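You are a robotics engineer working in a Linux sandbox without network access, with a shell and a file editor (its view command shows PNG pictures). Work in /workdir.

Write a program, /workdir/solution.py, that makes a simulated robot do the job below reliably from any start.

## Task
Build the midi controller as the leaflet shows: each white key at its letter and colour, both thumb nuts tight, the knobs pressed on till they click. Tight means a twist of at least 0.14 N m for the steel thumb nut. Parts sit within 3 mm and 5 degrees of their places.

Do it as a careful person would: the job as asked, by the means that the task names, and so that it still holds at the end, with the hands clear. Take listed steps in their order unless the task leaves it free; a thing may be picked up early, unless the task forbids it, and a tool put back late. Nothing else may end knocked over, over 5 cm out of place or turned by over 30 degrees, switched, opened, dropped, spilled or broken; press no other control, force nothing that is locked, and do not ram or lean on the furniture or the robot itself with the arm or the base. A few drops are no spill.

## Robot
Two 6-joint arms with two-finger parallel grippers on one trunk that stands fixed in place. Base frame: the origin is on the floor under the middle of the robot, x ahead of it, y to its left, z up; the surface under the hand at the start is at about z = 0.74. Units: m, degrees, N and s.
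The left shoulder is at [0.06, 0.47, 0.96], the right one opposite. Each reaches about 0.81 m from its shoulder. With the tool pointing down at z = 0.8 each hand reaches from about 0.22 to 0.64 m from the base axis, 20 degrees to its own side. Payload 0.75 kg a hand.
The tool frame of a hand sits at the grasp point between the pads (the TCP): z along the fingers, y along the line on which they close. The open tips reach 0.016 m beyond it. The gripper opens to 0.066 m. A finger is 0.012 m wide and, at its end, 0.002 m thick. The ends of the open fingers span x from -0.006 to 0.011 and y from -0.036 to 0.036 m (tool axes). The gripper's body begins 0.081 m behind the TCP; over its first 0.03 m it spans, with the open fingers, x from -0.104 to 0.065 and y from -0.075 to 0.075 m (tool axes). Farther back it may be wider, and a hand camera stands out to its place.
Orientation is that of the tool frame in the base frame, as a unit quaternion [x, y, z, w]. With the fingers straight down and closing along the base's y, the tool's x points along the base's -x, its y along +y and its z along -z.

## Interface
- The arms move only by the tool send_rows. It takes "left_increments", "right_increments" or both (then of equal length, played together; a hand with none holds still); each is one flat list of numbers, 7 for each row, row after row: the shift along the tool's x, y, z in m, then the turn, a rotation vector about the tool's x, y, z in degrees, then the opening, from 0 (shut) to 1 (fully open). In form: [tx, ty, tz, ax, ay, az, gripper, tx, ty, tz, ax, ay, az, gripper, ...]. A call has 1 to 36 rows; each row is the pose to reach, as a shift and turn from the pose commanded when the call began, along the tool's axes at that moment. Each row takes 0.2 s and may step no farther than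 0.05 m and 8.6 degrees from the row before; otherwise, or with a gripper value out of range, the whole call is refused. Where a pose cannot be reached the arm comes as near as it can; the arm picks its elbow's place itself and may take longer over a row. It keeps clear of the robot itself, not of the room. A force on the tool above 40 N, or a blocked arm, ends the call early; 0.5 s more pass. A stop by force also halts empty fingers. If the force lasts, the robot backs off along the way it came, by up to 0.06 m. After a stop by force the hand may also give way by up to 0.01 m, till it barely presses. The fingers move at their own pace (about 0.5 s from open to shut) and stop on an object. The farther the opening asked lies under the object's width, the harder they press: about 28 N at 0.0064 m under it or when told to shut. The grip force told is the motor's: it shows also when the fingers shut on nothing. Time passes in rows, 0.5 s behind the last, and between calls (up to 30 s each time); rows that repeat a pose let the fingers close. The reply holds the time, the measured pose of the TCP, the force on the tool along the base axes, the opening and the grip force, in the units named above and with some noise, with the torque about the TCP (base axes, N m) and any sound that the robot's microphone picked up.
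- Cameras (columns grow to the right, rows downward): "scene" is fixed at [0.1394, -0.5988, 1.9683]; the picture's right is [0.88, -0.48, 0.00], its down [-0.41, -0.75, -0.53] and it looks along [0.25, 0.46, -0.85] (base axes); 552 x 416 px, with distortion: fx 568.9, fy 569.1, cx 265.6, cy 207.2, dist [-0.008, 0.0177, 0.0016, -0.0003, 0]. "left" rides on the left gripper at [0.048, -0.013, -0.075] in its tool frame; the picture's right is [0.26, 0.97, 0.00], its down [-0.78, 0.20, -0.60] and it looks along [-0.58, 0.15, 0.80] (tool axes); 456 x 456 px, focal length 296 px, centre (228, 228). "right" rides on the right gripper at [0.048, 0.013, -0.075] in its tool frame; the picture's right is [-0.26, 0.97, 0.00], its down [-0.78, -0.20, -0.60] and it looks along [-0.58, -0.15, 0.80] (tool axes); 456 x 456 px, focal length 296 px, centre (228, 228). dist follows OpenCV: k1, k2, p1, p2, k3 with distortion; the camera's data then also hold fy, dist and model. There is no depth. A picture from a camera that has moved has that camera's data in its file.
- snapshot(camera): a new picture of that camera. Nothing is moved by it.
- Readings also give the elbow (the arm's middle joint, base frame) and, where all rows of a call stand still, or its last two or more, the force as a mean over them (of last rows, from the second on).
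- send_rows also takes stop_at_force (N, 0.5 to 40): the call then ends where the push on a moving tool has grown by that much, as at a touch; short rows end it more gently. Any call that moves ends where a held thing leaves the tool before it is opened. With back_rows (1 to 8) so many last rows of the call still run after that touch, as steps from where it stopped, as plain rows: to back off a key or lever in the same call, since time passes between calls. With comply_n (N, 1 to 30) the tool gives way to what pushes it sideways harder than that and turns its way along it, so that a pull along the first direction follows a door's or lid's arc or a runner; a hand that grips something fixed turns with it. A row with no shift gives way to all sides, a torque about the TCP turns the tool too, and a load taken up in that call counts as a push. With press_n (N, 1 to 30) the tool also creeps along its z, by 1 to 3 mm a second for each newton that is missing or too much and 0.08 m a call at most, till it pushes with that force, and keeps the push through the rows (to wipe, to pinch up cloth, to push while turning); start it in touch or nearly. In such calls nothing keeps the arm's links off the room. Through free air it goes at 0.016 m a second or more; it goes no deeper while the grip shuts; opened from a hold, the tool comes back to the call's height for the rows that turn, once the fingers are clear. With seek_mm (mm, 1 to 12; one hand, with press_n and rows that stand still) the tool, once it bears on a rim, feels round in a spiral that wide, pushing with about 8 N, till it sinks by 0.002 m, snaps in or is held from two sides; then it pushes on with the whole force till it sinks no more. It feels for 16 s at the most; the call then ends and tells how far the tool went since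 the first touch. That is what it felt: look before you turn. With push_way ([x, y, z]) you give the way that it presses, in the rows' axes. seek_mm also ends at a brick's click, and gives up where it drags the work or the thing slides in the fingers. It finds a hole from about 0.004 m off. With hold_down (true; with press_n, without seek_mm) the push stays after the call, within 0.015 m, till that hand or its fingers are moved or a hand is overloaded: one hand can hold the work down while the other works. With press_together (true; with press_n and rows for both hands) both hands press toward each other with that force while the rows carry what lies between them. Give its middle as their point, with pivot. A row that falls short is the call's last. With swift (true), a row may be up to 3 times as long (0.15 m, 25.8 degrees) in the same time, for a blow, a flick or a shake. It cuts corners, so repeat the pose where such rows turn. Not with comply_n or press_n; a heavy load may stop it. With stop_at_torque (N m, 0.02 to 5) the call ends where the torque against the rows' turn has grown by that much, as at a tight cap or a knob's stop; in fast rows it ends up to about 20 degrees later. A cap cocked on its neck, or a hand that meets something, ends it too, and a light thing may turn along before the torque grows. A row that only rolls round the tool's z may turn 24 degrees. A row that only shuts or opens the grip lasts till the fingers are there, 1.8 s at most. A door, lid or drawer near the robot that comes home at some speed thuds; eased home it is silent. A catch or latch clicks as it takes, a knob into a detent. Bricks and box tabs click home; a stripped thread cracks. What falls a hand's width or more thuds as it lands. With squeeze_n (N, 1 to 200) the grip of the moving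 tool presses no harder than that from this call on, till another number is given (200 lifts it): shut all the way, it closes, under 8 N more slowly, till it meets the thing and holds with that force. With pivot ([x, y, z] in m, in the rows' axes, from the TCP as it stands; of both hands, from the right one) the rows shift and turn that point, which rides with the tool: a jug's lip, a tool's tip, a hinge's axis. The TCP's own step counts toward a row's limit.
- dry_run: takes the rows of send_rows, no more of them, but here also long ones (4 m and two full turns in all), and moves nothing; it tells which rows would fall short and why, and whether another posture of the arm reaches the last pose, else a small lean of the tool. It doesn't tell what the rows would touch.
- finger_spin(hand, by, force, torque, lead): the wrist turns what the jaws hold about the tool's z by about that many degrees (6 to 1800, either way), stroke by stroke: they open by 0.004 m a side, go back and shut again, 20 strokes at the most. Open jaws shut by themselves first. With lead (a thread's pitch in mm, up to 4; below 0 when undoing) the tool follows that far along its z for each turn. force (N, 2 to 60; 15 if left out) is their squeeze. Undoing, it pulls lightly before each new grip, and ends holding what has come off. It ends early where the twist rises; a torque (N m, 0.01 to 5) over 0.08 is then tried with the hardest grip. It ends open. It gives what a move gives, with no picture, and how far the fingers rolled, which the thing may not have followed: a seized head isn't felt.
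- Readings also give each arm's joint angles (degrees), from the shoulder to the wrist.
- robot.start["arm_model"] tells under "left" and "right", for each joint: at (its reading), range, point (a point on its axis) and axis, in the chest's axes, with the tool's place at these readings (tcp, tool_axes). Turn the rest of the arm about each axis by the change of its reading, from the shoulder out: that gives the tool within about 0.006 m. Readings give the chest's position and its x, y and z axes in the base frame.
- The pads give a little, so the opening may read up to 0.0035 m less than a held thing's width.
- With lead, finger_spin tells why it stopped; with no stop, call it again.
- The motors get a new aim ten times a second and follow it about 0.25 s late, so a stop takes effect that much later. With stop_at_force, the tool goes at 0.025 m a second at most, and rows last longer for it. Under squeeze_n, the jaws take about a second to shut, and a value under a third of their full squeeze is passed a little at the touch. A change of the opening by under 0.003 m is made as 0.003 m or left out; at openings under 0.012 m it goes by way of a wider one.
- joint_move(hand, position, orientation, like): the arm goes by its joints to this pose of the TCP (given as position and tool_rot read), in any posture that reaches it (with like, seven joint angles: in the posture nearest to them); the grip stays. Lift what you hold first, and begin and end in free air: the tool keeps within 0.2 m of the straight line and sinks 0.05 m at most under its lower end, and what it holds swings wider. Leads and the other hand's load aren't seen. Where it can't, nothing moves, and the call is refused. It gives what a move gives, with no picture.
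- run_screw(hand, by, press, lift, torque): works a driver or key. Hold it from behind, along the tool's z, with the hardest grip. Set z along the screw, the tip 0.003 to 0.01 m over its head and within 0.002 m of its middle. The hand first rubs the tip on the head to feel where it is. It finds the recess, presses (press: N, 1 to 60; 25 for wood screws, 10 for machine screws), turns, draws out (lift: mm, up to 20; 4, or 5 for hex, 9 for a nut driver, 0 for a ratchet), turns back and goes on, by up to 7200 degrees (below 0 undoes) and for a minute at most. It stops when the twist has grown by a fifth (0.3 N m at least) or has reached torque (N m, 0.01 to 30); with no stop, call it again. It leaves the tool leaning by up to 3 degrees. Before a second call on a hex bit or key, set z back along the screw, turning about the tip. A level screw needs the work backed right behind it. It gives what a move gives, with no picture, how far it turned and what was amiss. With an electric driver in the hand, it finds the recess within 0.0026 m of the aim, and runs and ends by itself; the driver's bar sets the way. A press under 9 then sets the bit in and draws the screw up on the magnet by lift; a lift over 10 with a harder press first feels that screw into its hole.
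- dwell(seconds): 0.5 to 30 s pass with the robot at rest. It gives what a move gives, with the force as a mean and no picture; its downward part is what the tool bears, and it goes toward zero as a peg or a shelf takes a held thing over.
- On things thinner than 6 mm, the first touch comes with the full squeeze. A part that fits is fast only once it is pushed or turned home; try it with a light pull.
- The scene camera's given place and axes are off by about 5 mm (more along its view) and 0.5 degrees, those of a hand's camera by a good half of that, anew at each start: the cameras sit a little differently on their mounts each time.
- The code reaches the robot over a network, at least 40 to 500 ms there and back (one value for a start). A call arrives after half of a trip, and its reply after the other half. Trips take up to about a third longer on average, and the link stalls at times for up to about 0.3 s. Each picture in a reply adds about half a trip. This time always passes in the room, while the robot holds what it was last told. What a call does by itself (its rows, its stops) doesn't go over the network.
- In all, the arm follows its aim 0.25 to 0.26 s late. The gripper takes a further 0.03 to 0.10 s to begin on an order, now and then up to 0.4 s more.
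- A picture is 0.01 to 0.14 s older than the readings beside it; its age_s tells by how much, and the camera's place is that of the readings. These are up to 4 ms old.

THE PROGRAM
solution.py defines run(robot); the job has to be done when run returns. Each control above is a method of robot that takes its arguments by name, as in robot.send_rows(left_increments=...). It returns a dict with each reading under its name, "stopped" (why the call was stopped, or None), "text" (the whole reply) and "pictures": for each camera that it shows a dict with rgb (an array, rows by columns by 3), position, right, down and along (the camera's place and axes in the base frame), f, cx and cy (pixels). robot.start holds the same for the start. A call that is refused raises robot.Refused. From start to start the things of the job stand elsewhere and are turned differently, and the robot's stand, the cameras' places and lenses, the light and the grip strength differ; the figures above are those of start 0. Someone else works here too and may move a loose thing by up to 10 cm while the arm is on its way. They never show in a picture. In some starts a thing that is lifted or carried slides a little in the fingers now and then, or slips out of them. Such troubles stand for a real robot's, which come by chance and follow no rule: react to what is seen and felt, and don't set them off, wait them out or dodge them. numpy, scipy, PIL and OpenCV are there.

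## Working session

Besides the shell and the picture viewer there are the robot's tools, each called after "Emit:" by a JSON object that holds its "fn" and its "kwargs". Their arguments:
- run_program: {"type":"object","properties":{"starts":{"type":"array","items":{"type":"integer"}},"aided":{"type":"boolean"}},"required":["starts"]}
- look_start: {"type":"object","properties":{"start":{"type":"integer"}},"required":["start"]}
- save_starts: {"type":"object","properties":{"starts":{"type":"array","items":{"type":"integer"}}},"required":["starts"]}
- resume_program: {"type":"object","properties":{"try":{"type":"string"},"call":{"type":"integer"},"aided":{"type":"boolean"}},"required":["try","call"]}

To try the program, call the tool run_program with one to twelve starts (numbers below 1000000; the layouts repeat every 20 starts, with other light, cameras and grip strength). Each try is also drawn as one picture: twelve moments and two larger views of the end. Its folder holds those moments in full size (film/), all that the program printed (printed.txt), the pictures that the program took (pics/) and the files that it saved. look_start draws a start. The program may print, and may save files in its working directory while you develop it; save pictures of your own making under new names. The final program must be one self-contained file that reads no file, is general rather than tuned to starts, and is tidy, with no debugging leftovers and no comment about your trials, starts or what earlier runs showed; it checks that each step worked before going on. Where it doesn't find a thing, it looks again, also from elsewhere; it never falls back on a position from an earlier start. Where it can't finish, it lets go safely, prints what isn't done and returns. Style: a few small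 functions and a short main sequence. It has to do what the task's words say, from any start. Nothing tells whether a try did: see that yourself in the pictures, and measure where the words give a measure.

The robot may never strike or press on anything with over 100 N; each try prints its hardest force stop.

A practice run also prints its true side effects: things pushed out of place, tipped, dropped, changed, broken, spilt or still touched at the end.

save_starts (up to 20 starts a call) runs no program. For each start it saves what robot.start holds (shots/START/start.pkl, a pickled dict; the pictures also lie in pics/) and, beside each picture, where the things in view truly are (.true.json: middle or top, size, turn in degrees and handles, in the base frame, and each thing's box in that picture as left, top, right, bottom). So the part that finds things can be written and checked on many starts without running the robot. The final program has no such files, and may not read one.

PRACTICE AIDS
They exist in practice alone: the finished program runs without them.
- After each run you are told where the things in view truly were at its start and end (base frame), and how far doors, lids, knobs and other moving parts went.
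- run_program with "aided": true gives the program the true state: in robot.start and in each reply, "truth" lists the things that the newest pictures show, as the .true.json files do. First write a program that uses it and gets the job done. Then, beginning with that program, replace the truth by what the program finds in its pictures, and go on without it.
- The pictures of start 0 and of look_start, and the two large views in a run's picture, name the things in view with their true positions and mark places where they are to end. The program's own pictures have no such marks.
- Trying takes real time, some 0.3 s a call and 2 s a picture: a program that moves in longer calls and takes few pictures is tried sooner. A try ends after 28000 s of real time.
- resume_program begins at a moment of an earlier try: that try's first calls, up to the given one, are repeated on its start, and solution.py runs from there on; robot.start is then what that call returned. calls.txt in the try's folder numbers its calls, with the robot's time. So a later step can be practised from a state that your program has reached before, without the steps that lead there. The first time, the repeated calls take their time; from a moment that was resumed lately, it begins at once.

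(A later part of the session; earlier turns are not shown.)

Emit:
{"fn": "run_program", "kwargs": {"starts": [29,30,31,32,34,36,37,39,42,46,48,58]}}

```text
start 29: the program ran to its end; ended at 2390 s after 1582 calls; force stops 0; side effects: none; picture: runs/029_start29/film.png
truly, at the start (base frame, m): contact strip middle [0.4, -0.25, 0.762], turned -90.0 degrees; low c key middle [0.517, 0.253, 0.756], turned -90.0 degrees; black key middle [0.508, -0.157, 0.761], turned 96.0 degrees; d key middle [0.352, 0.201, 0.756], turned -90.0 degrees; black key middle [0.515, -0.211, 0.761], turned -90.0 degrees; e key middle [0.517, 0.149, 0.756], turned -90.0 degrees; f key middle [0.386, 0.374, 0.754], turned -165.0 degrees; black key middle [0.515, -0.252, 0.761], turned -90.0 degrees; g key middle [0.352, 0.149, 0.756], turned -90.0 degrees; black key middle [0.515, -0.293, 0.761], turned -90.0 degrees; a key middle [0.54, 0.2, 0.756], turned 97.0 degrees; black key middle [0.399, -0.455, 0.752], turned -8.0 degrees; b key middle [0.352, 0.253, 0.756], turned -90.0 degrees; high c key middle [0.561, 0.372, 0.753], turned 145.0 degrees; control rail middle [0.317, -0.01, 0.768], turned -90.0 degrees; steel thumb nut middle [0.305, -0.177, 0.757], turned 169.0 degrees
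truly, at the end (base frame, m): contact strip middle [0.443, -0.012, 0.764], turned -92.0 degrees; low c key middle [0.466, 0.069, 0.776], turned -92.0 degrees; black key middle [0.488, 0.031, 0.781], turned -92.0 degrees; d key middle [0.466, 0.045, 0.776], turned -92.0 degrees; black key middle [0.487, -0.01, 0.781], turned -92.0 degrees; e key middle [0.465, 0.023, 0.776], turned -92.0 degrees; f key middle [0.464, -0.001, 0.776], turned -92.0 degrees; black key middle [0.486, -0.037, 0.781], turned -92.0 degrees; g key middle [0.463, -0.025, 0.776], turned -92.0 degrees; black key middle [0.485, -0.064, 0.781], turned -92.0 degrees; a key middle [0.462, -0.048, 0.776], turned -92.0 degrees; black key middle [0.49, 0.059, 0.781], turned -92.0 degrees; b key middle [0.461, -0.072, 0.776], turned -92.0 degrees; high c key middle [0.46, -0.095, 0.776], turned -92.0 degrees; control rail middle [0.521, -0.016, 0.8], turned -92.0 degrees; steel thumb nut middle [0.517, -0.122, 0.807], turned 154.0 degrees
contact strip: in place
C key: in place
D key: in place
E key: in place
F key: in place
G key: in place
A key: in place
B key: in place
high C key: in place
C# key: in place
D# key: in place
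F# key: the F# key does not seem to sit right
F# key: in place
G# key: in place
A# key: in place
control rail: in place
left thumb nut: twist 0.29 N m
left thumb nut: in place
right thumb nut: row 1 steps farther than a row can; nothing moved
right thumb nut: row 1 steps farther than a row can; nothing moved
right thumb nut: twist 0.30 N m
right thumb nut: in place
orange knob: in place
green knob: in place
19 of 19 1582

start 30: the program ran to its end; ended at 3493 s after 2269 calls; force stops 0; side effects: none; picture: runs/029_start30/film.png
truly, at the start (base frame, m): contact strip middle [0.5, -0.2, 0.762], turned -90.0 degrees; low c key middle [0.617, 0.303, 0.756], turned -90.0 degrees; black key middle [0.644, -0.123, 0.761], turned -100.0 degrees; d key middle [0.452, 0.251, 0.756], turned -90.0 degrees; black key middle [0.615, -0.161, 0.761], turned -90.0 degrees; e key middle [0.617, 0.199, 0.756], turned -90.0 degrees; f key middle [0.45, 0.419, 0.753], turned -49.0 degrees; black key middle [0.615, -0.202, 0.761], turned -90.0 degrees; g key middle [0.452, 0.199, 0.756], turned -90.0 degrees; black key middle [0.615, -0.243, 0.761], turned -90.0 degrees; a key middle [0.617, 0.251, 0.756], turned -90.0 degrees; black key middle [0.637, -0.315, 0.761], turned -180.0 degrees; b key middle [0.452, 0.303, 0.756], turned -90.0 degrees; high c key middle [0.607, 0.387, 0.756], turned -99.0 degrees; control rail middle [0.417, 0.04, 0.768], turned -90.0 degrees; steel thumb nut middle [0.425, -0.123, 0.757], turned -90.0 degrees
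truly, at the end (base frame, m): low c key middle [0.526, 0.123, 0.776], turned -86.0 degrees; black key middle [0.553, 0.086, 0.781], turned -86.0 degrees; d key middle [0.528, 0.099, 0.776], turned -87.0 degrees; black key middle [0.556, 0.018, 0.781], turned -87.0 degrees; e key middle [0.53, 0.076, 0.776], turned -87.0 degrees; f key middle [0.531, 0.052, 0.776], turned -87.0 degrees; black key middle [0.555, 0.045, 0.781], turned -87.0 degrees; g key middle [0.532, 0.029, 0.776], turned -87.0 degrees; black key middle [0.557, -0.008, 0.781], turned -87.0 degrees; a key middle [0.533, 0.005, 0.776], turned -87.0 degrees; black key middle [0.551, 0.115, 0.781], turned -86.0 degrees; b key middle [0.534, -0.018, 0.776], turned -87.0 degrees; high c key middle [0.536, -0.042, 0.776], turned -87.0 degrees; control rail middle [0.59, 0.044, 0.8], turned -86.0 degrees; steel thumb nut middle [0.596, -0.063, 0.807], turned -125.0 degrees; steel thumb nut middle [0.583, 0.15, 0.807], turned -141.0 degrees
contact strip: in place
C key: the C key is not where it was
C key: in place
D key: in place
E key: in place
F key: in place
G key: in place
A key: in place
B key: in place
high C key: in place
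C# key: in place
D# key: in place
F# key: in place
G# key: in place
A# key: in place
control rail: the control rail cannot be put in as it is held
control rail: the control rail is not where it was put
control rail: the control rail cannot be passed on as it is held
control rail: the control rail is not where it was put
control rail: the control rail is not where it was put
control rail: in place
left thumb nut: twist 0.38 N m
left thumb nut: in place
right thumb nut: row 1 steps farther than a row can; nothing moved
right thumb nut: twist 0.35 N m
right thumb nut: in place
orange knob: the orange knob is not where it was put
orange knob: the orange knob is not where it was
orange knob: the orange knob is not where it was
orange knob: the orange knob is not where it was
orange knob: the orange knob is not where it was
orange knob: the orange knob is not where it was
orange knob: the orange knob is not where it was
orange knob: the orange knob is not where it was
orange knob: the orange knob is not where it was
orange knob: the orange knob is not where it was
orange knob: the orange knob is not where it was
orange knob: the orange knob is not where it was
 1991, in build
    persist(bench, part, advance, lambda: part.seated and part.fast)
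    ~~~~~~~^^^^^^^^^^^^^^^^^^^^^^^^^^^^^^^^^^^^^^^^^^^^^^^^^^^^^^^^^
  File "solution.py", line 1932, in persist
    raise Stuck(f'the {part.name} would not go in')
<run_path>.Stuck: the orange knob would not go in

17 of 19 2269

start 31: the program ran to its end; ended at 2935 s after 1826 calls; force stops 0; side effects: none; picture: runs/029_start31/film.png
truly, at the start (base frame, m): contact strip middle [0.45, -0.2, 0.762], turned -90.0 degrees; low c key middle [0.567, 0.303, 0.756], turned -90.0 degrees; black key middle [0.609, -0.111, 0.761], turned 100.0 degrees; d key middle [0.402, 0.251, 0.756], turned -90.0 degrees; black key middle [0.565, -0.161, 0.761], turned -90.0 degrees; e key middle [0.567, 0.199, 0.756], turned -90.0 degrees; f key middle [0.423, 0.397, 0.756], turned -46.0 degrees; black key middle [0.565, -0.202, 0.761], turned -90.0 degrees; g key middle [0.402, 0.199, 0.756], turned -90.0 degrees; black key middle [0.565, -0.243, 0.761], turned -90.0 degrees; a key middle [0.567, 0.251, 0.756], turned -90.0 degrees; black key middle [0.642, -0.372, 0.752], turned -56.0 degrees; b key middle [0.402, 0.303, 0.756], turned -90.0 degrees; high c key middle [0.563, 0.428, 0.753], turned -136.0 degrees; control rail middle [0.367, 0.04, 0.768], turned -90.0 degrees; steel thumb nut middle [0.4, -0.134, 0.757], turned -172.0 degrees
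truly, at the end (base frame, m): contact strip middle [0.455, 0.043, 0.764], turned 92.0 degrees; low c key middle [0.472, 0.127, 0.776], turned -88.0 degrees; black key middle [0.496, 0.118, 0.781], turned -88.0 degrees; d key middle [0.473, 0.103, 0.776], turned -88.0 degrees; black key middle [0.498, 0.089, 0.781], turned -88.0 degrees; e key middle [0.474, 0.079, 0.776], turned -88.0 degrees; f key middle [0.475, 0.056, 0.776], turned -88.0 degrees; black key middle [0.5, 0.022, 0.781], turned -88.0 degrees; g key middle [0.476, 0.033, 0.776], turned -88.0 degrees; black key middle [0.499, 0.048, 0.781], turned -89.0 degrees; a key middle [0.477, 0.009, 0.776], turned -88.0 degrees; black key middle [0.501, -0.005, 0.781], turned -89.0 degrees; b key middle [0.477, -0.015, 0.776], turned -88.0 degrees; high c key middle [0.478, -0.038, 0.776], turned -88.0 degrees; control rail middle [0.532, 0.046, 0.8], turned -88.0 degrees; steel thumb nut middle [0.537, -0.06, 0.807], turned -54.0 degrees
contact strip: in place
C key: in place
D key: in place
E key: in place
F key: the fingers missed
F key: in place
G key: in place
A key: stopped in row 3 (left hand): the held thing left the tool; the commanded pose is now the measured one
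A key: in place
B key: the B key does not go down
B key: stopped in row 5 (left hand): the held thing left the tool; the commanded pose is now the measured one
B key: in place
high C key: in place
C# key: in place
D# key: in place
F# key: in place
G# key: in place
A# key: in place
control rail: stopped in row 7 (right hand): the held thing left the tool; the commanded pose is now the measured one
control rail: in place
left thumb nut: twist 0.36 N m
left thumb nut: in place
right thumb nut: twist 0.29 N m
right thumb nut: in place
orange knob: the orange knob is not where it was put
orange knob: the orange knob is not where it was
orange knob: the orange knob is not where it was
orange knob: in place
green knob: in place
19 of 19 1826

start 32: the program ran to its end; ended at 3273 s after 2229 calls; force stops 0; side effects: none; picture: runs/029_start32/film.png
truly, at the start (base frame, m): contact strip middle [0.5, -0.2, 0.762], turned -90.0 degrees; low c key middle [0.617, 0.303, 0.756], turned -90.0 degrees; black key middle [0.615, -0.12, 0.761], turned -90.0 degrees; d key middle [0.452, 0.251, 0.756], turned -90.0 degrees; black key middle [0.615, -0.161, 0.761], turned -90.0 degrees; e key middle [0.617, 0.199, 0.756], turned -90.0 degrees; f key middle [0.408, 0.384, 0.756], turned 54.0 degrees; black key middle [0.624, -0.208, 0.761], turned 94.0 degrees; g key middle [0.452, 0.199, 0.756], turned -90.0 degrees; black key middle [0.615, -0.243, 0.761], turned -90.0 degrees; a key middle [0.617, 0.251, 0.756], turned -90.0 degrees; black key middle [0.614, -0.288, 0.761], turned 103.0 degrees; b key middle [0.452, 0.303, 0.756], turned -90.0 degrees; high c key middle [0.603, 0.429, 0.753], turned -24.0 degrees; control rail middle [0.417,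 0.04, 0.768], turned -90.0 degrees; steel thumb nut middle [0.371, -0.137, 0.757], turned -173.0 degrees
truly, at the end (base frame, m): contact strip middle [0.516, 0.042, 0.764], turned -82.0 degrees; low c key middle [0.524, 0.126, 0.776], turned -82.0 degrees; black key middle [0.558, 0.051, 0.781], turned -82.0 degrees; d key middle [0.527, 0.103, 0.776], turned -82.0 degrees; black key middle [0.562, 0.025, 0.781], turned -82.0 degrees; e key middle [0.53, 0.079, 0.776], turned -82.0 degrees; f key middle [0.534, 0.056, 0.776], turned -82.0 degrees; black key middle [0.549, 0.12, 0.781], turned -82.0 degrees; g key middle [0.537, 0.033, 0.776], turned -82.0 degrees; black key middle [0.566, -0.002, 0.781], turned -82.0 degrees; a key middle [0.541, 0.01, 0.776], turned -82.0 degrees; black key middle [0.553, 0.092, 0.781], turned -82.0 degrees; b key middle [0.544, -0.014, 0.776], turned -82.0 degrees; high c key middle [0.547, -0.037, 0.776], turned -82.0 degrees; control rail middle [0.593, 0.053, 0.8], turned -81.0 degrees; steel thumb nut middle [0.578, 0.158, 0.807], turned -95.0 degrees
contact strip: in place
C key: in place
D key: in place
E key: in place
F key: in place
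G key: in place
A key: in place
B key: in place
high C key: in place
C# key: in place
D# key: in place
F# key: in place
G# key: the G# key does not go down
G# key: in place
A# key: the A# key does not seem to sit right
A# key: the A# key cannot be put in as it is held
A# key: the A# key cannot be put in as it is held
A# key: the A# key cannot be put in as it is held
A# key: the A# key does not seem to sit right
A# key: in place
control rail: the fingers missed
control rail: in place
left thumb nut: twist 0.40 N m
left thumb nut: in place
right thumb nut: twist 0.41 N m
right thumb nut: in place
orange knob: in place
green knob: in place
19 of 19 2229

start 34: the program ran to its end; ended at 3329 s after 2679 calls; force stops 1, the hardest at 40 N; side effects: none; picture: runs/029_start34/film.png
truly, at the start (base frame, m): contact strip middle [0.45, -0.2, 0.762], turned -90.0 degrees; low c key middle [0.567, 0.303, 0.756], turned -90.0 degrees; black key middle [0.565, -0.12, 0.761], turned -90.0 degrees; d key middle [0.402, 0.251, 0.756], turned -90.0 degrees; black key middle [0.565, -0.161, 0.761], turned -90.0 degrees; e key middle [0.567, 0.199, 0.756], turned -90.0 degrees; f key middle [0.494, 0.496, 0.747], turned -96.0 degrees; black key middle [0.623, -0.211, 0.761], turned -92.0 degrees; g key middle [0.402, 0.199, 0.756], turned -90.0 degrees; black key middle [0.565, -0.243, 0.761], turned -90.0 degrees; a key middle [0.567, 0.251, 0.756], turned -90.0 degrees; black key middle [0.609, -0.374, 0.752], turned -157.0 degrees; b key middle [0.402, 0.303, 0.756], turned -90.0 degrees; high c key middle [0.594, 0.381, 0.756], turned 122.0 degrees; control rail middle [0.367, 0.04, 0.768], turned -90.0 degrees; steel thumb nut middle [0.348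, -0.119, 0.757], turned 92.0 degrees
truly, at the end (base frame, m): low c key middle [0.473, 0.126, 0.776], turned -87.0 degrees; black key middle [0.5, 0.049, 0.781], turned -87.0 degrees; d key middle [0.473, 0.103, 0.776], turned -87.0 degrees; black key middle [0.502, 0.022, 0.781], turned -87.0 degrees; e key middle [0.475, 0.079, 0.776], turned -87.0 degrees; f key middle [0.476, 0.056, 0.776], turned -87.0 degrees; black key middle [0.497, 0.09, 0.781], turned -87.0 degrees; g key middle [0.478, 0.032, 0.776], turned -87.0 degrees; black key middle [0.503, -0.005, 0.781], turned -87.0 degrees; a key middle [0.479, 0.009, 0.776], turned -87.0 degrees; black key middle [0.496, 0.118, 0.781], turned -87.0 degrees; b key middle [0.48, -0.015, 0.776], turned -87.0 degrees; high c key middle [0.481, -0.038, 0.776], turned -87.0 degrees; control rail middle [0.534, 0.048, 0.8], turned -87.0 degrees; steel thumb nut middle [0.54, -0.059, 0.807], turned -130.0 degrees; steel thumb nut middle [0.529, 0.153, 0.807], turned 93.0 degrees
contact strip: in place
C key: in place
D key: in place
E key: the E key does not go down
E key: in place
F key: in place
G key: in place
A key: in place
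B key: the B key does not go down
B key: in place
high C key: in place
C# key: in place
D# key: the D# key does not go down
D# key: in place
F# key: in place
G# key: the G# key cannot be put in as it is held
G# key: in place
A# key: in place
control rail: the control rail does not go down
control rail: in place
left thumb nut: twist 0.40 N m
left thumb nut: in place
right thumb nut: twist 0.35 N m
right thumb nut: in place
orange knob: the orange knob is not where it was put
orange knob: the orange knob is not where it was
orange knob: in place
green knob: the green knob is not where it was
green knob: the green knob is not where it was
green knob: the green knob is not where it was
green knob: stopped (left hand): the force on the tool passed its limit at 40 N (the readings are from after the stop); the commanded pose is now the measured one
green knob: the green knob is not where it was
green knob: the green knob is not where it was
green knob: the green knob does not go down
green knob: the green knob does not go down
green knob: the green knob does not go down
green knob: the green knob does not go down
e 1991, in build
    persist(bench, part, advance, lambda: part.seated and part.fast)
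    ~~~~~~~^^^^^^^^^^^^^^^^^^^^^^^^^^^^^^^^^^^^^^^^^^^^^^^^^^^^^^^^^
  File "solution.py", line 1932, in persist
    raise Stuck(f'the {part.name} would not go in')
<run_path>.Stuck: the green knob would not go in

18 of 19 2679

start 36: the program ran to its end; ended at 2151 s after 1447 calls; force stops 0; side effects: none; picture: runs/029_start36/film.png
truly, at the start (base frame, m): contact strip middle [0.4, -0.25, 0.762], turned -90.0 degrees; low c key middle [0.516, 0.244, 0.756], turned 89.0 degrees; black key middle [0.515, -0.17, 0.761], turned -90.0 degrees; d key middle [0.352, 0.201, 0.756], turned -90.0 degrees; black key middle [0.515, -0.211, 0.761], turned -90.0 degrees; e key middle [0.517, 0.149, 0.756], turned -90.0 degrees; f key middle [0.39, 0.441, 0.747], turned -88.0 degrees; black key middle [0.558, -0.241, 0.761], turned 88.0 degrees; g key middle [0.352, 0.149, 0.756], turned -90.0 degrees; black key middle [0.515, -0.293, 0.761], turned -90.0 degrees; a key middle [0.517, 0.201, 0.756], turned -90.0 degrees; black key middle [0.593, -0.444, 0.752], turned 167.0 degrees; b key middle [0.352, 0.253, 0.756], turned -90.0 degrees; high c key middle [0.498, 0.347, 0.756], turned -30.0 degrees; control rail middle [0.317, -0.01, 0.768], turned -90.0 degrees; steel thumb nut middle [0.283, -0.175, 0.757], turned 75.0 degrees
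truly, at the end (base frame, m): contact strip middle [0.444, -0.008, 0.764], turned 90.0 degrees; low c key middle [0.464, 0.074, 0.776], turned -90.0 degrees; black key middle [0.488, -0.004, 0.781], turned -90.0 degrees; d key middle [0.464, 0.051, 0.776], turned -90.0 degrees; black key middle [0.488, -0.032, 0.781], turned -90.0 degrees; e key middle [0.465, 0.027, 0.776], turned -90.0 degrees; f key middle [0.465, 0.004, 0.776], turned -90.0 degrees; black key middle [0.487, 0.065, 0.781], turned -90.0 degrees; g key middle [0.464, -0.02, 0.776], turned -90.0 degrees; black key middle [0.488, -0.058, 0.781], turned -90.0 degrees; a key middle [0.465, -0.043, 0.776], turned -90.0 degrees; black key middle [0.488, 0.037, 0.781], turned -90.0 degrees; b key middle [0.465, -0.066, 0.776], turned -90.0 degrees; high c key middle [0.465, -0.09, 0.776], turned -90.0 degrees; control rail middle [0.523, -0.008, 0.8], turned -90.0 degrees; steel thumb nut middle [0.522, -0.114, 0.807], turned 160.0 degrees
contact strip: in place
C key: in place
D key: in place
E key: in place
F key: in place
G key: in place
A key: in place
B key: in place
high C key: in place
C# key: in place
D# key: in place
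F# key: in place
G# key: in place
A# key: in place
control rail: in place
left thumb nut: twist 0.48 N m
left thumb nut: in place
right thumb nut: twist 0.42 N m
right thumb nut: in place
orange knob: the orange knob is not where it was put
orange knob: in place
green knob: in place
19 of 19 1447

start 37: the program ran to its end; ended at 2400 s after 1623 calls; force stops 0; side effects: none; picture: runs/029_start37/film.png
truly, at the start (base frame, m): contact strip middle [0.4, -0.3, 0.762], turned -90.0 degrees; low c key middle [0.517, 0.203, 0.756], turned -90.0 degrees; black key middle [0.493, -0.234, 0.761], turned 77.0 degrees; d key middle [0.352, 0.151, 0.756], turned -90.0 degrees; black key middle [0.584, -0.28, 0.761], turned -178.0 degrees; e key middle [0.517, 0.099, 0.756], turned -90.0 degrees; f key middle [0.381, 0.359, 0.747], turned 105.0 degrees; black key middle [0.515, -0.302, 0.761], turned -90.0 degrees; g key middle [0.352, 0.099, 0.756], turned -90.0 degrees; black key middle [0.498, -0.347, 0.761], turned -104.0 degrees; a key middle [0.517, 0.151, 0.756], turned -90.0 degrees; black key middle [0.641, -0.483, 0.752], turned -142.0 degrees; b key middle [0.352, 0.203, 0.756], turned -90.0 degrees; high c key middle [0.56, 0.352, 0.747], turned -139.0 degrees; control rail middle [0.317, -0.06, 0.768], turned -90.0 degrees; steel thumb nut middle [0.325, -0.223, 0.757], turned -90.0 degrees
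truly, at the end (base frame, m): low c key middle [0.467, 0.009, 0.776], turned -95.0 degrees; black key middle [0.488, -0.03, 0.781], turned -94.0 degrees; d key middle [0.465, -0.014, 0.776], turned -95.0 degrees; black key middle [0.49, -0.002, 0.781], turned -95.0 degrees; e key middle [0.464, -0.037, 0.776], turned -95.0 degrees; f key middle [0.461, -0.061, 0.776], turned -95.0 degrees; black key middle [0.48, -0.125, 0.781], turned -95.0 degrees; g key middle [0.459, -0.084, 0.776], turned -95.0 degrees; black key middle [0.482, -0.098, 0.781], turned -95.0 degrees; a key middle [0.457, -0.108, 0.776], turned -95.0 degrees; black key middle [0.484, -0.071, 0.781], turned -95.0 degrees; b key middle [0.456, -0.131, 0.776], turned -95.0 degrees; high c key middle [0.454, -0.155, 0.776], turned -95.0 degrees; control rail middle [0.519, -0.078, 0.8], turned -95.0 degrees; steel thumb nut middle [0.51, -0.184, 0.807], turned -79.0 degrees; steel thumb nut middle [0.527, 0.028, 0.807], turned -16.0 degrees
contact strip: in place
C key: in place
D key: in place
E key: in place
F key: in place
G key: in place
A key: in place
B key: in place
high C key: in place
C# key: in place
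D# key: in place
F# key: in place
G# key: in place
A# key: in place
control rail: in place
left thumb nut: twist 0.38 N m
left thumb nut: in place
right thumb nut: stopped in row 5 (right hand): the held thing left the tool; the commanded pose is now the measured one
right thumb nut: the right thumb nut is not where it was
right thumb nut: the right thumb nut is not where it was
right thumb nut: twist 0.32 N m
right thumb nut: in place
orange knob: in place
green knob: in place
19 of 19 1623

start 39: the program ran to its end; ended at 2572 s after 1604 calls; force stops 0; side effects: none; picture: runs/029_start39/film.png
truly, at the start (base frame, m): contact strip middle [0.4, -0.3, 0.762], turned -90.0 degrees; low c key middle [0.517, 0.203, 0.756], turned -90.0 degrees; black key middle [0.545, -0.222, 0.761], turned -90.0 degrees; d key middle [0.352, 0.151, 0.756], turned -90.0 degrees; black key middle [0.525, -0.255, 0.761], turned 92.0 degrees; e key middle [0.517, 0.099, 0.756], turned -90.0 degrees; f key middle [0.382, 0.289, 0.757], turned 136.0 degrees; black key middle [0.515, -0.302, 0.761], turned -90.0 degrees; g key middle [0.352, 0.099, 0.756], turned -90.0 degrees; black key middle [0.515, -0.343, 0.761], turned -90.0 degrees; a key middle [0.517, 0.151, 0.756], turned -90.0 degrees; black key middle [0.604, -0.473, 0.752], turned -54.0 degrees; b key middle [0.352, 0.203, 0.756], turned -90.0 degrees; high c key middle [0.533, 0.303, 0.754], turned -61.0 degrees; control rail middle [0.317, -0.06, 0.768], turned -90.0 degrees; steel thumb nut middle [0.277, -0.268, 0.757], turned -3.0 degrees
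truly, at the end (base frame, m): low c key middle [0.466, 0.022, 0.776], turned -90.0 degrees; black key middle [0.49, -0.016, 0.781], turned -90.0 degrees; d key middle [0.466, -0.002, 0.776], turned -90.0 degrees; black key middle [0.49, 0.012, 0.781], turned -90.0 degrees; e key middle [0.466, -0.025, 0.776], turned -90.0 degrees; f key middle [0.466, -0.049, 0.776], turned -90.0 degrees; black key middle [0.49, -0.057, 0.781], turned -90.0 degrees; g key middle [0.467, -0.072, 0.776], turned -90.0 degrees; black key middle [0.489, -0.084, 0.781], turned -90.0 degrees; a key middle [0.466, -0.096, 0.776], turned -90.0 degrees; black key middle [0.489, -0.111, 0.781], turned -90.0 degrees; b key middle [0.466, -0.119, 0.776], turned -90.0 degrees; high c key middle [0.466, -0.143, 0.776], turned -90.0 degrees; control rail middle [0.525, -0.06, 0.8], turned -90.0 degrees; steel thumb nut middle [0.524, 0.046, 0.807], turned 108.0 degrees; steel thumb nut middle [0.524, -0.167, 0.807], turned -23.0 degrees
contact strip: in place
C key: in place
D key: in place
E key: in place
F key: the fingers missed
F key: in place
G key: in place
A key: in place
B key: in place
high C key: in place
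C# key: in place
D# key: in place
F# key: in place
G# key: in place
A# key: in place
control rail: in place
left thumb nut: twist 0.43 N m
left thumb nut: in place
right thumb nut: twist 0.41 N m
right thumb nut: in place
orange knob: row 1 steps farther than a row can; nothing moved
orange knob: the orange knob is not where it was put
orange knob: the orange knob is not where it was
orange knob: the orange knob is not where it was
orange knob: the orange knob is not where it was
orange knob: the orange knob is not where it was
orange knob: the orange knob is not where it was
orange knob: the orange knob is not where it was
orange knob: the orange knob is not where it was
orange knob: the orange knob is not where it was
orange knob: the orange knob is not where it was
orange knob: the orange knob is not where it was
 1991, in build
    persist(bench, part, advance, lambda: part.seated and part.fast)
    ~~~~~~~^^^^^^^^^^^^^^^^^^^^^^^^^^^^^^^^^^^^^^^^^^^^^^^^^^^^^^^^^
  File "solution.py", line 1932, in persist
    raise Stuck(f'the {part.name} would not go in')
<run_path>.Stuck: the orange knob would not go in

17 of 19 1604

start 42: the program ran to its end; ended at 3049 s after 1699 calls; force stops 0; side effects: none; picture: runs/029_start42/film.png
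truly, at the start (base frame, m): contact strip middle [0.4, -0.35, 0.762], turned -90.0 degrees; low c key middle [0.517, 0.153, 0.756], turned -90.0 degrees; black key middle [0.546, -0.271, 0.761], turned -75.0 degrees; d key middle [0.352, 0.101, 0.756], turned -90.0 degrees; black key middle [0.515, -0.311, 0.761], turned -90.0 degrees; e key middle [0.517, 0.049, 0.756], turned -90.0 degrees; f key middle [0.288, 0.254, 0.755], turned -175.0 degrees; black key middle [0.515, -0.352, 0.761], turned -90.0 degrees; g key middle [0.352, 0.049, 0.756], turned -90.0 degrees; black key middle [0.515, -0.393, 0.761], turned -90.0 degrees; a key middle [0.517, 0.101, 0.756], turned -90.0 degrees; black key middle [0.529, -0.484, 0.758], turned -177.0 degrees; b key middle [0.352, 0.153, 0.756], turned -90.0 degrees; high c key middle [0.484, 0.274, 0.754], turned 9.0 degrees; control rail middle [0.317, -0.11, 0.768], turned -90.0 degrees; steel thumb nut middle [0.25, -0.251, 0.75], turned -94.0 degrees
truly, at the end (base frame, m): low c key middle [0.465, -0.033, 0.776], turned -90.0 degrees; black key middle [0.487, -0.139, 0.781], turned -90.0 degrees; d key middle [0.464, -0.057, 0.776], turned -90.0 degrees; black key middle [0.488, -0.043, 0.781], turned -90.0 degrees; e key middle [0.464, -0.08, 0.776], turned -90.0 degrees; f key middle [0.464, -0.103, 0.776], turned -90.0 degrees; black key middle [0.487, -0.112, 0.781], turned -90.0 degrees; g key middle [0.464, -0.127, 0.776], turned -90.0 degrees; black key middle [0.487, -0.165, 0.781], turned -90.0 degrees; a key middle [0.463, -0.15, 0.776], turned -90.0 degrees; black key middle [0.488, -0.071, 0.781], turned -90.0 degrees; b key middle [0.464, -0.174, 0.776], turned -90.0 degrees; high c key middle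 [0.464, -0.197, 0.776], turned -90.0 degrees; control rail middle [0.522, -0.117, 0.8], turned -90.0 degrees; steel thumb nut middle [0.521, -0.222, 0.807], turned 31.0 degrees; steel thumb nut middle [0.522, -0.009, 0.807], turned -124.0 degrees
contact strip: in place
C key: in place
D key: in place
E key: in place
F key: the F key is not where it was
F key: in place
G key: in place
A key: in place
B key: in place
high C key: in place
C# key: the C# key does not seem to sit right
C# key: in place
D# key: in place
F# key: in place
G# key: in place
A# key: in place
control rail: in place
left thumb nut: twist 0.31 N m
left thumb nut: in place
right thumb nut: twist 0.36 N m
right thumb nut: in place
orange knob: in place
green knob: in place
19 of 19 1699

start 46: the program ran to its end; ended at 1646 s after 1057 calls; force stops 0; side effects: none; picture: runs/029_start46/film.png
truly, at the start (base frame, m): contact strip middle [0.5, -0.25, 0.762], turned -90.0 degrees; low c key middle [0.617, 0.253, 0.756], turned -90.0 degrees; black key middle [0.615, -0.17, 0.761], turned -90.0 degrees; d key middle [0.452, 0.201, 0.756], turned -90.0 degrees; black key middle [0.615, -0.211, 0.761], turned -90.0 degrees; e key middle [0.617, 0.149, 0.756], turned -90.0 degrees; f key middle [0.397, 0.364, 0.754], turned 13.0 degrees; black key middle [0.615, -0.252, 0.761], turned -90.0 degrees; g key middle [0.452, 0.149, 0.756], turned -90.0 degrees; black key middle [0.615, -0.293, 0.761], turned -90.0 degrees; a key middle [0.617, 0.201, 0.756], turned -90.0 degrees; black key middle [0.438, -0.432, 0.752], turned -109.0 degrees; b key middle [0.452, 0.253, 0.756], turned -90.0 degrees; high c key middle [0.665, 0.299, 0.756], turned -92.0 degrees; control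 rail middle [0.443, -0.042, 0.767], turned 88.0 degrees; steel thumb nut middle [0.406, -0.208, 0.757], turned 68.0 degrees
truly, at the end (base frame, m): contact strip middle [0.518, -0.013, 0.764], turned 86.0 degrees; low c key middle [0.543, 0.068, 0.776], turned -94.0 degrees; black key middle [0.562, -0.012, 0.781], turned -93.0 degrees; d key middle [0.541, 0.045, 0.776], turned -94.0 degrees; black key middle [0.564, 0.029, 0.781], turned -94.0 degrees; e key middle [0.54, 0.022, 0.776], turned -94.0 degrees; f key middle [0.538, -0.003, 0.776], turned -94.0 degrees; black key middle [0.558, -0.066, 0.781], turned -93.0 degrees; g key middle [0.538, -0.025, 0.776], turned -94.0 degrees; black key middle [0.559, -0.038, 0.781], turned -95.0 degrees; a key middle [0.535, -0.049, 0.776], turned -94.0 degrees; black key middle [0.566, 0.057, 0.781], turned -94.0 degrees; b key middle [0.534, -0.073, 0.776], turned -94.0 degrees; high c key middle [0.533, -0.096, 0.776], turned -94.0 degrees; control rail middle [0.487, -0.239, 0.767], turned -176.0 degrees; steel thumb nut middle [0.406, -0.209, 0.758], turned 68.0 degrees
contact strip: in place
C key: in place
D key: in place
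E key: in place
F key: in place
G key: the G key is not where it was
G key: in place
A key: in place
B key: in place
high C key: in place
C# key: in place
D# key: in place
F# key: in place
G# key: in place
A# key: in place
               ~~~~~~~^^^^^^^^^^^^^^^^^^^^^^^^^^
  File "solution.py", line 1691, in line_up
    locate_case(bench, arm, part)
    ~~~~~~~~~~~^^^^^^^^^^^^^^^^^^
  File "solution.py", line 1216, in locate_case
    raise Stuck('the case is not to be seen')
<run_path>.Stuck: the case is not to be seen

14 of 19 1057

start 48: the program ran to its end; ended at 2754 s after 1665 calls; force stops 0; side effects: none; picture: runs/029_start48/film.png
truly, at the start (base frame, m): contact strip middle [0.45, -0.3, 0.762], turned -90.0 degrees; low c key middle [0.567, 0.203, 0.756], turned -90.0 degrees; black key middle [0.565, -0.22, 0.761], turned -90.0 degrees; d key middle [0.402, 0.151, 0.756], turned -90.0 degrees; black key middle [0.565, -0.261, 0.761], turned -90.0 degrees; e key middle [0.567, 0.099, 0.756], turned -90.0 degrees; f key middle [0.421, 0.31, 0.754], turned 138.0 degrees; black key middle [0.565, -0.302, 0.761], turned -90.0 degrees; g key middle [0.402, 0.099, 0.756], turned -90.0 degrees; black key middle [0.565, -0.343, 0.761], turned -90.0 degrees; a key middle [0.567, 0.151, 0.756], turned -90.0 degrees; black key middle [0.636, -0.486, 0.752], turned -73.0 degrees; b key middle [0.402, 0.203, 0.756], turned -90.0 degrees; high c key middle [0.567, 0.255, 0.756], turned -90.0 degrees; control rail middle [0.31, -0.044, 0.759], turned 89.0 degrees; steel thumb nut middle [0.294, -0.243, 0.75], turned 94.0 degrees
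truly, at the end (base frame, m): low c key middle [0.496, 0.013, 0.776], turned -96.0 degrees; black key middle [0.516, -0.027, 0.781], turned -96.0 degrees; d key middle [0.494, -0.01, 0.776], turned -96.0 degrees; black key middle [0.519, 0.001, 0.781], turned -96.0 degrees; e key middle [0.492, -0.034, 0.776], turned -96.0 degrees; f key middle [0.49, -0.057, 0.776], turned -96.0 degrees; black key middle [0.512, -0.068, 0.781], turned -96.0 degrees; g key middle [0.486, -0.08, 0.776], turned -96.0 degrees; black key middle [0.505, -0.121, 0.781], turned -96.0 degrees; a key middle [0.484, -0.104, 0.776], turned -96.0 degrees; black key middle [0.509, -0.095, 0.781], turned -96.0 degrees; b key middle [0.481, -0.127, 0.776], turned -96.0 degrees; high c key middle [0.479, -0.151, 0.776], turned -96.0 degrees; control rail middle [0.546, -0.076, 0.8], turned -96.0 degrees; steel thumb nut middle [0.534, -0.181, 0.807], turned -40.0 degrees; steel thumb nut middle [0.557, 0.03, 0.807], turned -60.0 degrees
contact strip: in place
C key: in place
D key: in place
E key: in place
F key: in place
G key: in place
A key: in place
B key: the fingers missed
B key: in place
high C key: in place
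C# key: in place
D# key: in place
F# key: in place
G# key: in place
A# key: in place
control rail: in place
left thumb nut: twist 0.35 N m
left thumb nut: in place
right thumb nut: the fingers missed
right thumb nut: row 1 steps farther than a row can; nothing moved
right thumb nut: twist 0.36 N m
right thumb nut: in place
orange knob: in place
green knob: in place
19 of 19 1665

start 58: the program ran to its end; ended at 2587 s after 1865 calls; force stops 0; side effects: none; picture: runs/029_start58/film.png
truly, at the start (base frame, m): contact strip middle [0.45, -0.3, 0.762], turned -90.0 degrees; low c key middle [0.615, 0.204, 0.756], turned -99.0 degrees; black key middle [0.538, -0.21, 0.761], turned -79.0 degrees; d key middle [0.402, 0.151, 0.756], turned -90.0 degrees; black key middle [0.565, -0.261, 0.761], turned -90.0 degrees; e key middle [0.567, 0.099, 0.756], turned -90.0 degrees; f key middle [0.401, 0.356, 0.747], turned -110.0 degrees; black key middle [0.565, -0.302, 0.761], turned -90.0 degrees; g key middle [0.402, 0.099, 0.756], turned -90.0 degrees; black key middle [0.565, -0.343, 0.761], turned -90.0 degrees; a key middle [0.567, 0.151, 0.756], turned -90.0 degrees; black key middle [0.563, -0.431, 0.746], turned 91.0 degrees; b key middle [0.402, 0.203, 0.756], turned -90.0 degrees; high c key middle [0.563, 0.332, 0.753], turned 163.0 degrees; control rail middle [0.367, -0.06, 0.768], turned -90.0 degrees; steel thumb nut middle [0.375, -0.223, 0.757], turned -90.0 degrees
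truly, at the end (base frame, m): low c key middle [0.492, 0.015, 0.776], turned -94.0 degrees; black key middle [0.514, -0.024, 0.781], turned -93.0 degrees; d key middle [0.491, -0.008, 0.776], turned -94.0 degrees; black key middle [0.511, -0.065, 0.781], turned -94.0 degrees; e key middle [0.49, -0.032, 0.776], turned -93.0 degrees; f key middle [0.488, -0.055, 0.776], turned -93.0 degrees; black key middle [0.515, 0.004, 0.781], turned -93.0 degrees; g key middle [0.487, -0.079, 0.776], turned -93.0 degrees; black key middle [0.509, -0.092, 0.781], turned -93.0 degrees; a key middle [0.486, -0.102, 0.776], turned -94.0 degrees; black key middle [0.508, -0.119, 0.781], turned -94.0 degrees; b key middle [0.484, -0.126, 0.776], turned -93.0 degrees; high c key middle [0.482, -0.149, 0.776], turned -93.0 degrees; control rail middle [0.546, -0.071, 0.8], turned -93.0 degrees; steel thumb nut middle [0.552, 0.035, 0.807], turned -59.0 degrees; steel thumb nut middle [0.539, -0.177, 0.807], turned 20.0 degrees
contact strip: in place
C key: in place
D key: in place
E key: in place
F key: in place
G key: in place
A key: the fingers missed
A key: in place
B key: in place
high C key: in place
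C# key: in place
D# key: in place
F# key: in place
G# key: in place
A# key: in place
control rail: in place
left thumb nut: twist 0.30 N m
left thumb nut: in place
right thumb nut: row 1 steps farther than a row can; nothing moved
right thumb nut: row 1 steps farther than a row can; nothing moved
right thumb nut: twist 0.37 N m
right thumb nut: in place
orange knob: in place
green knob: in place
19 of 19 1865
```

```bash
cd /workdir; ls; wc -l src/*; ls runs | tail -20
```

```text
__pycache__
dev
pics
runs
shots
solution.py
src
src_v1
src_v2
src_v3
src_v4
src_v5
src_v6
src_v7
src_v8
start0
v
   79 src/a_geometry.py
  244 src/b_vision.py
   39 src/c_kinematics.py
  206 src/d_kit.py
  234 src/e_arm.py
  338 src/f_find.py
  249 src/g_bench.py
  149 src/h_plan.py
  201 src/i_hands.py
  103 src/j_fasten.py
  140 src/k_job.py
   32 src/z_main.py
 2014 total
028_start14
028_start16
028_start17
028_start18
028_start19
028_start5
028_start8
028_start9
029_start29
029_start30
029_start31
029_start32
029_start34
029_start36
029_start37
029_start39
029_start42
029_start46
029_start48
029_start58
```

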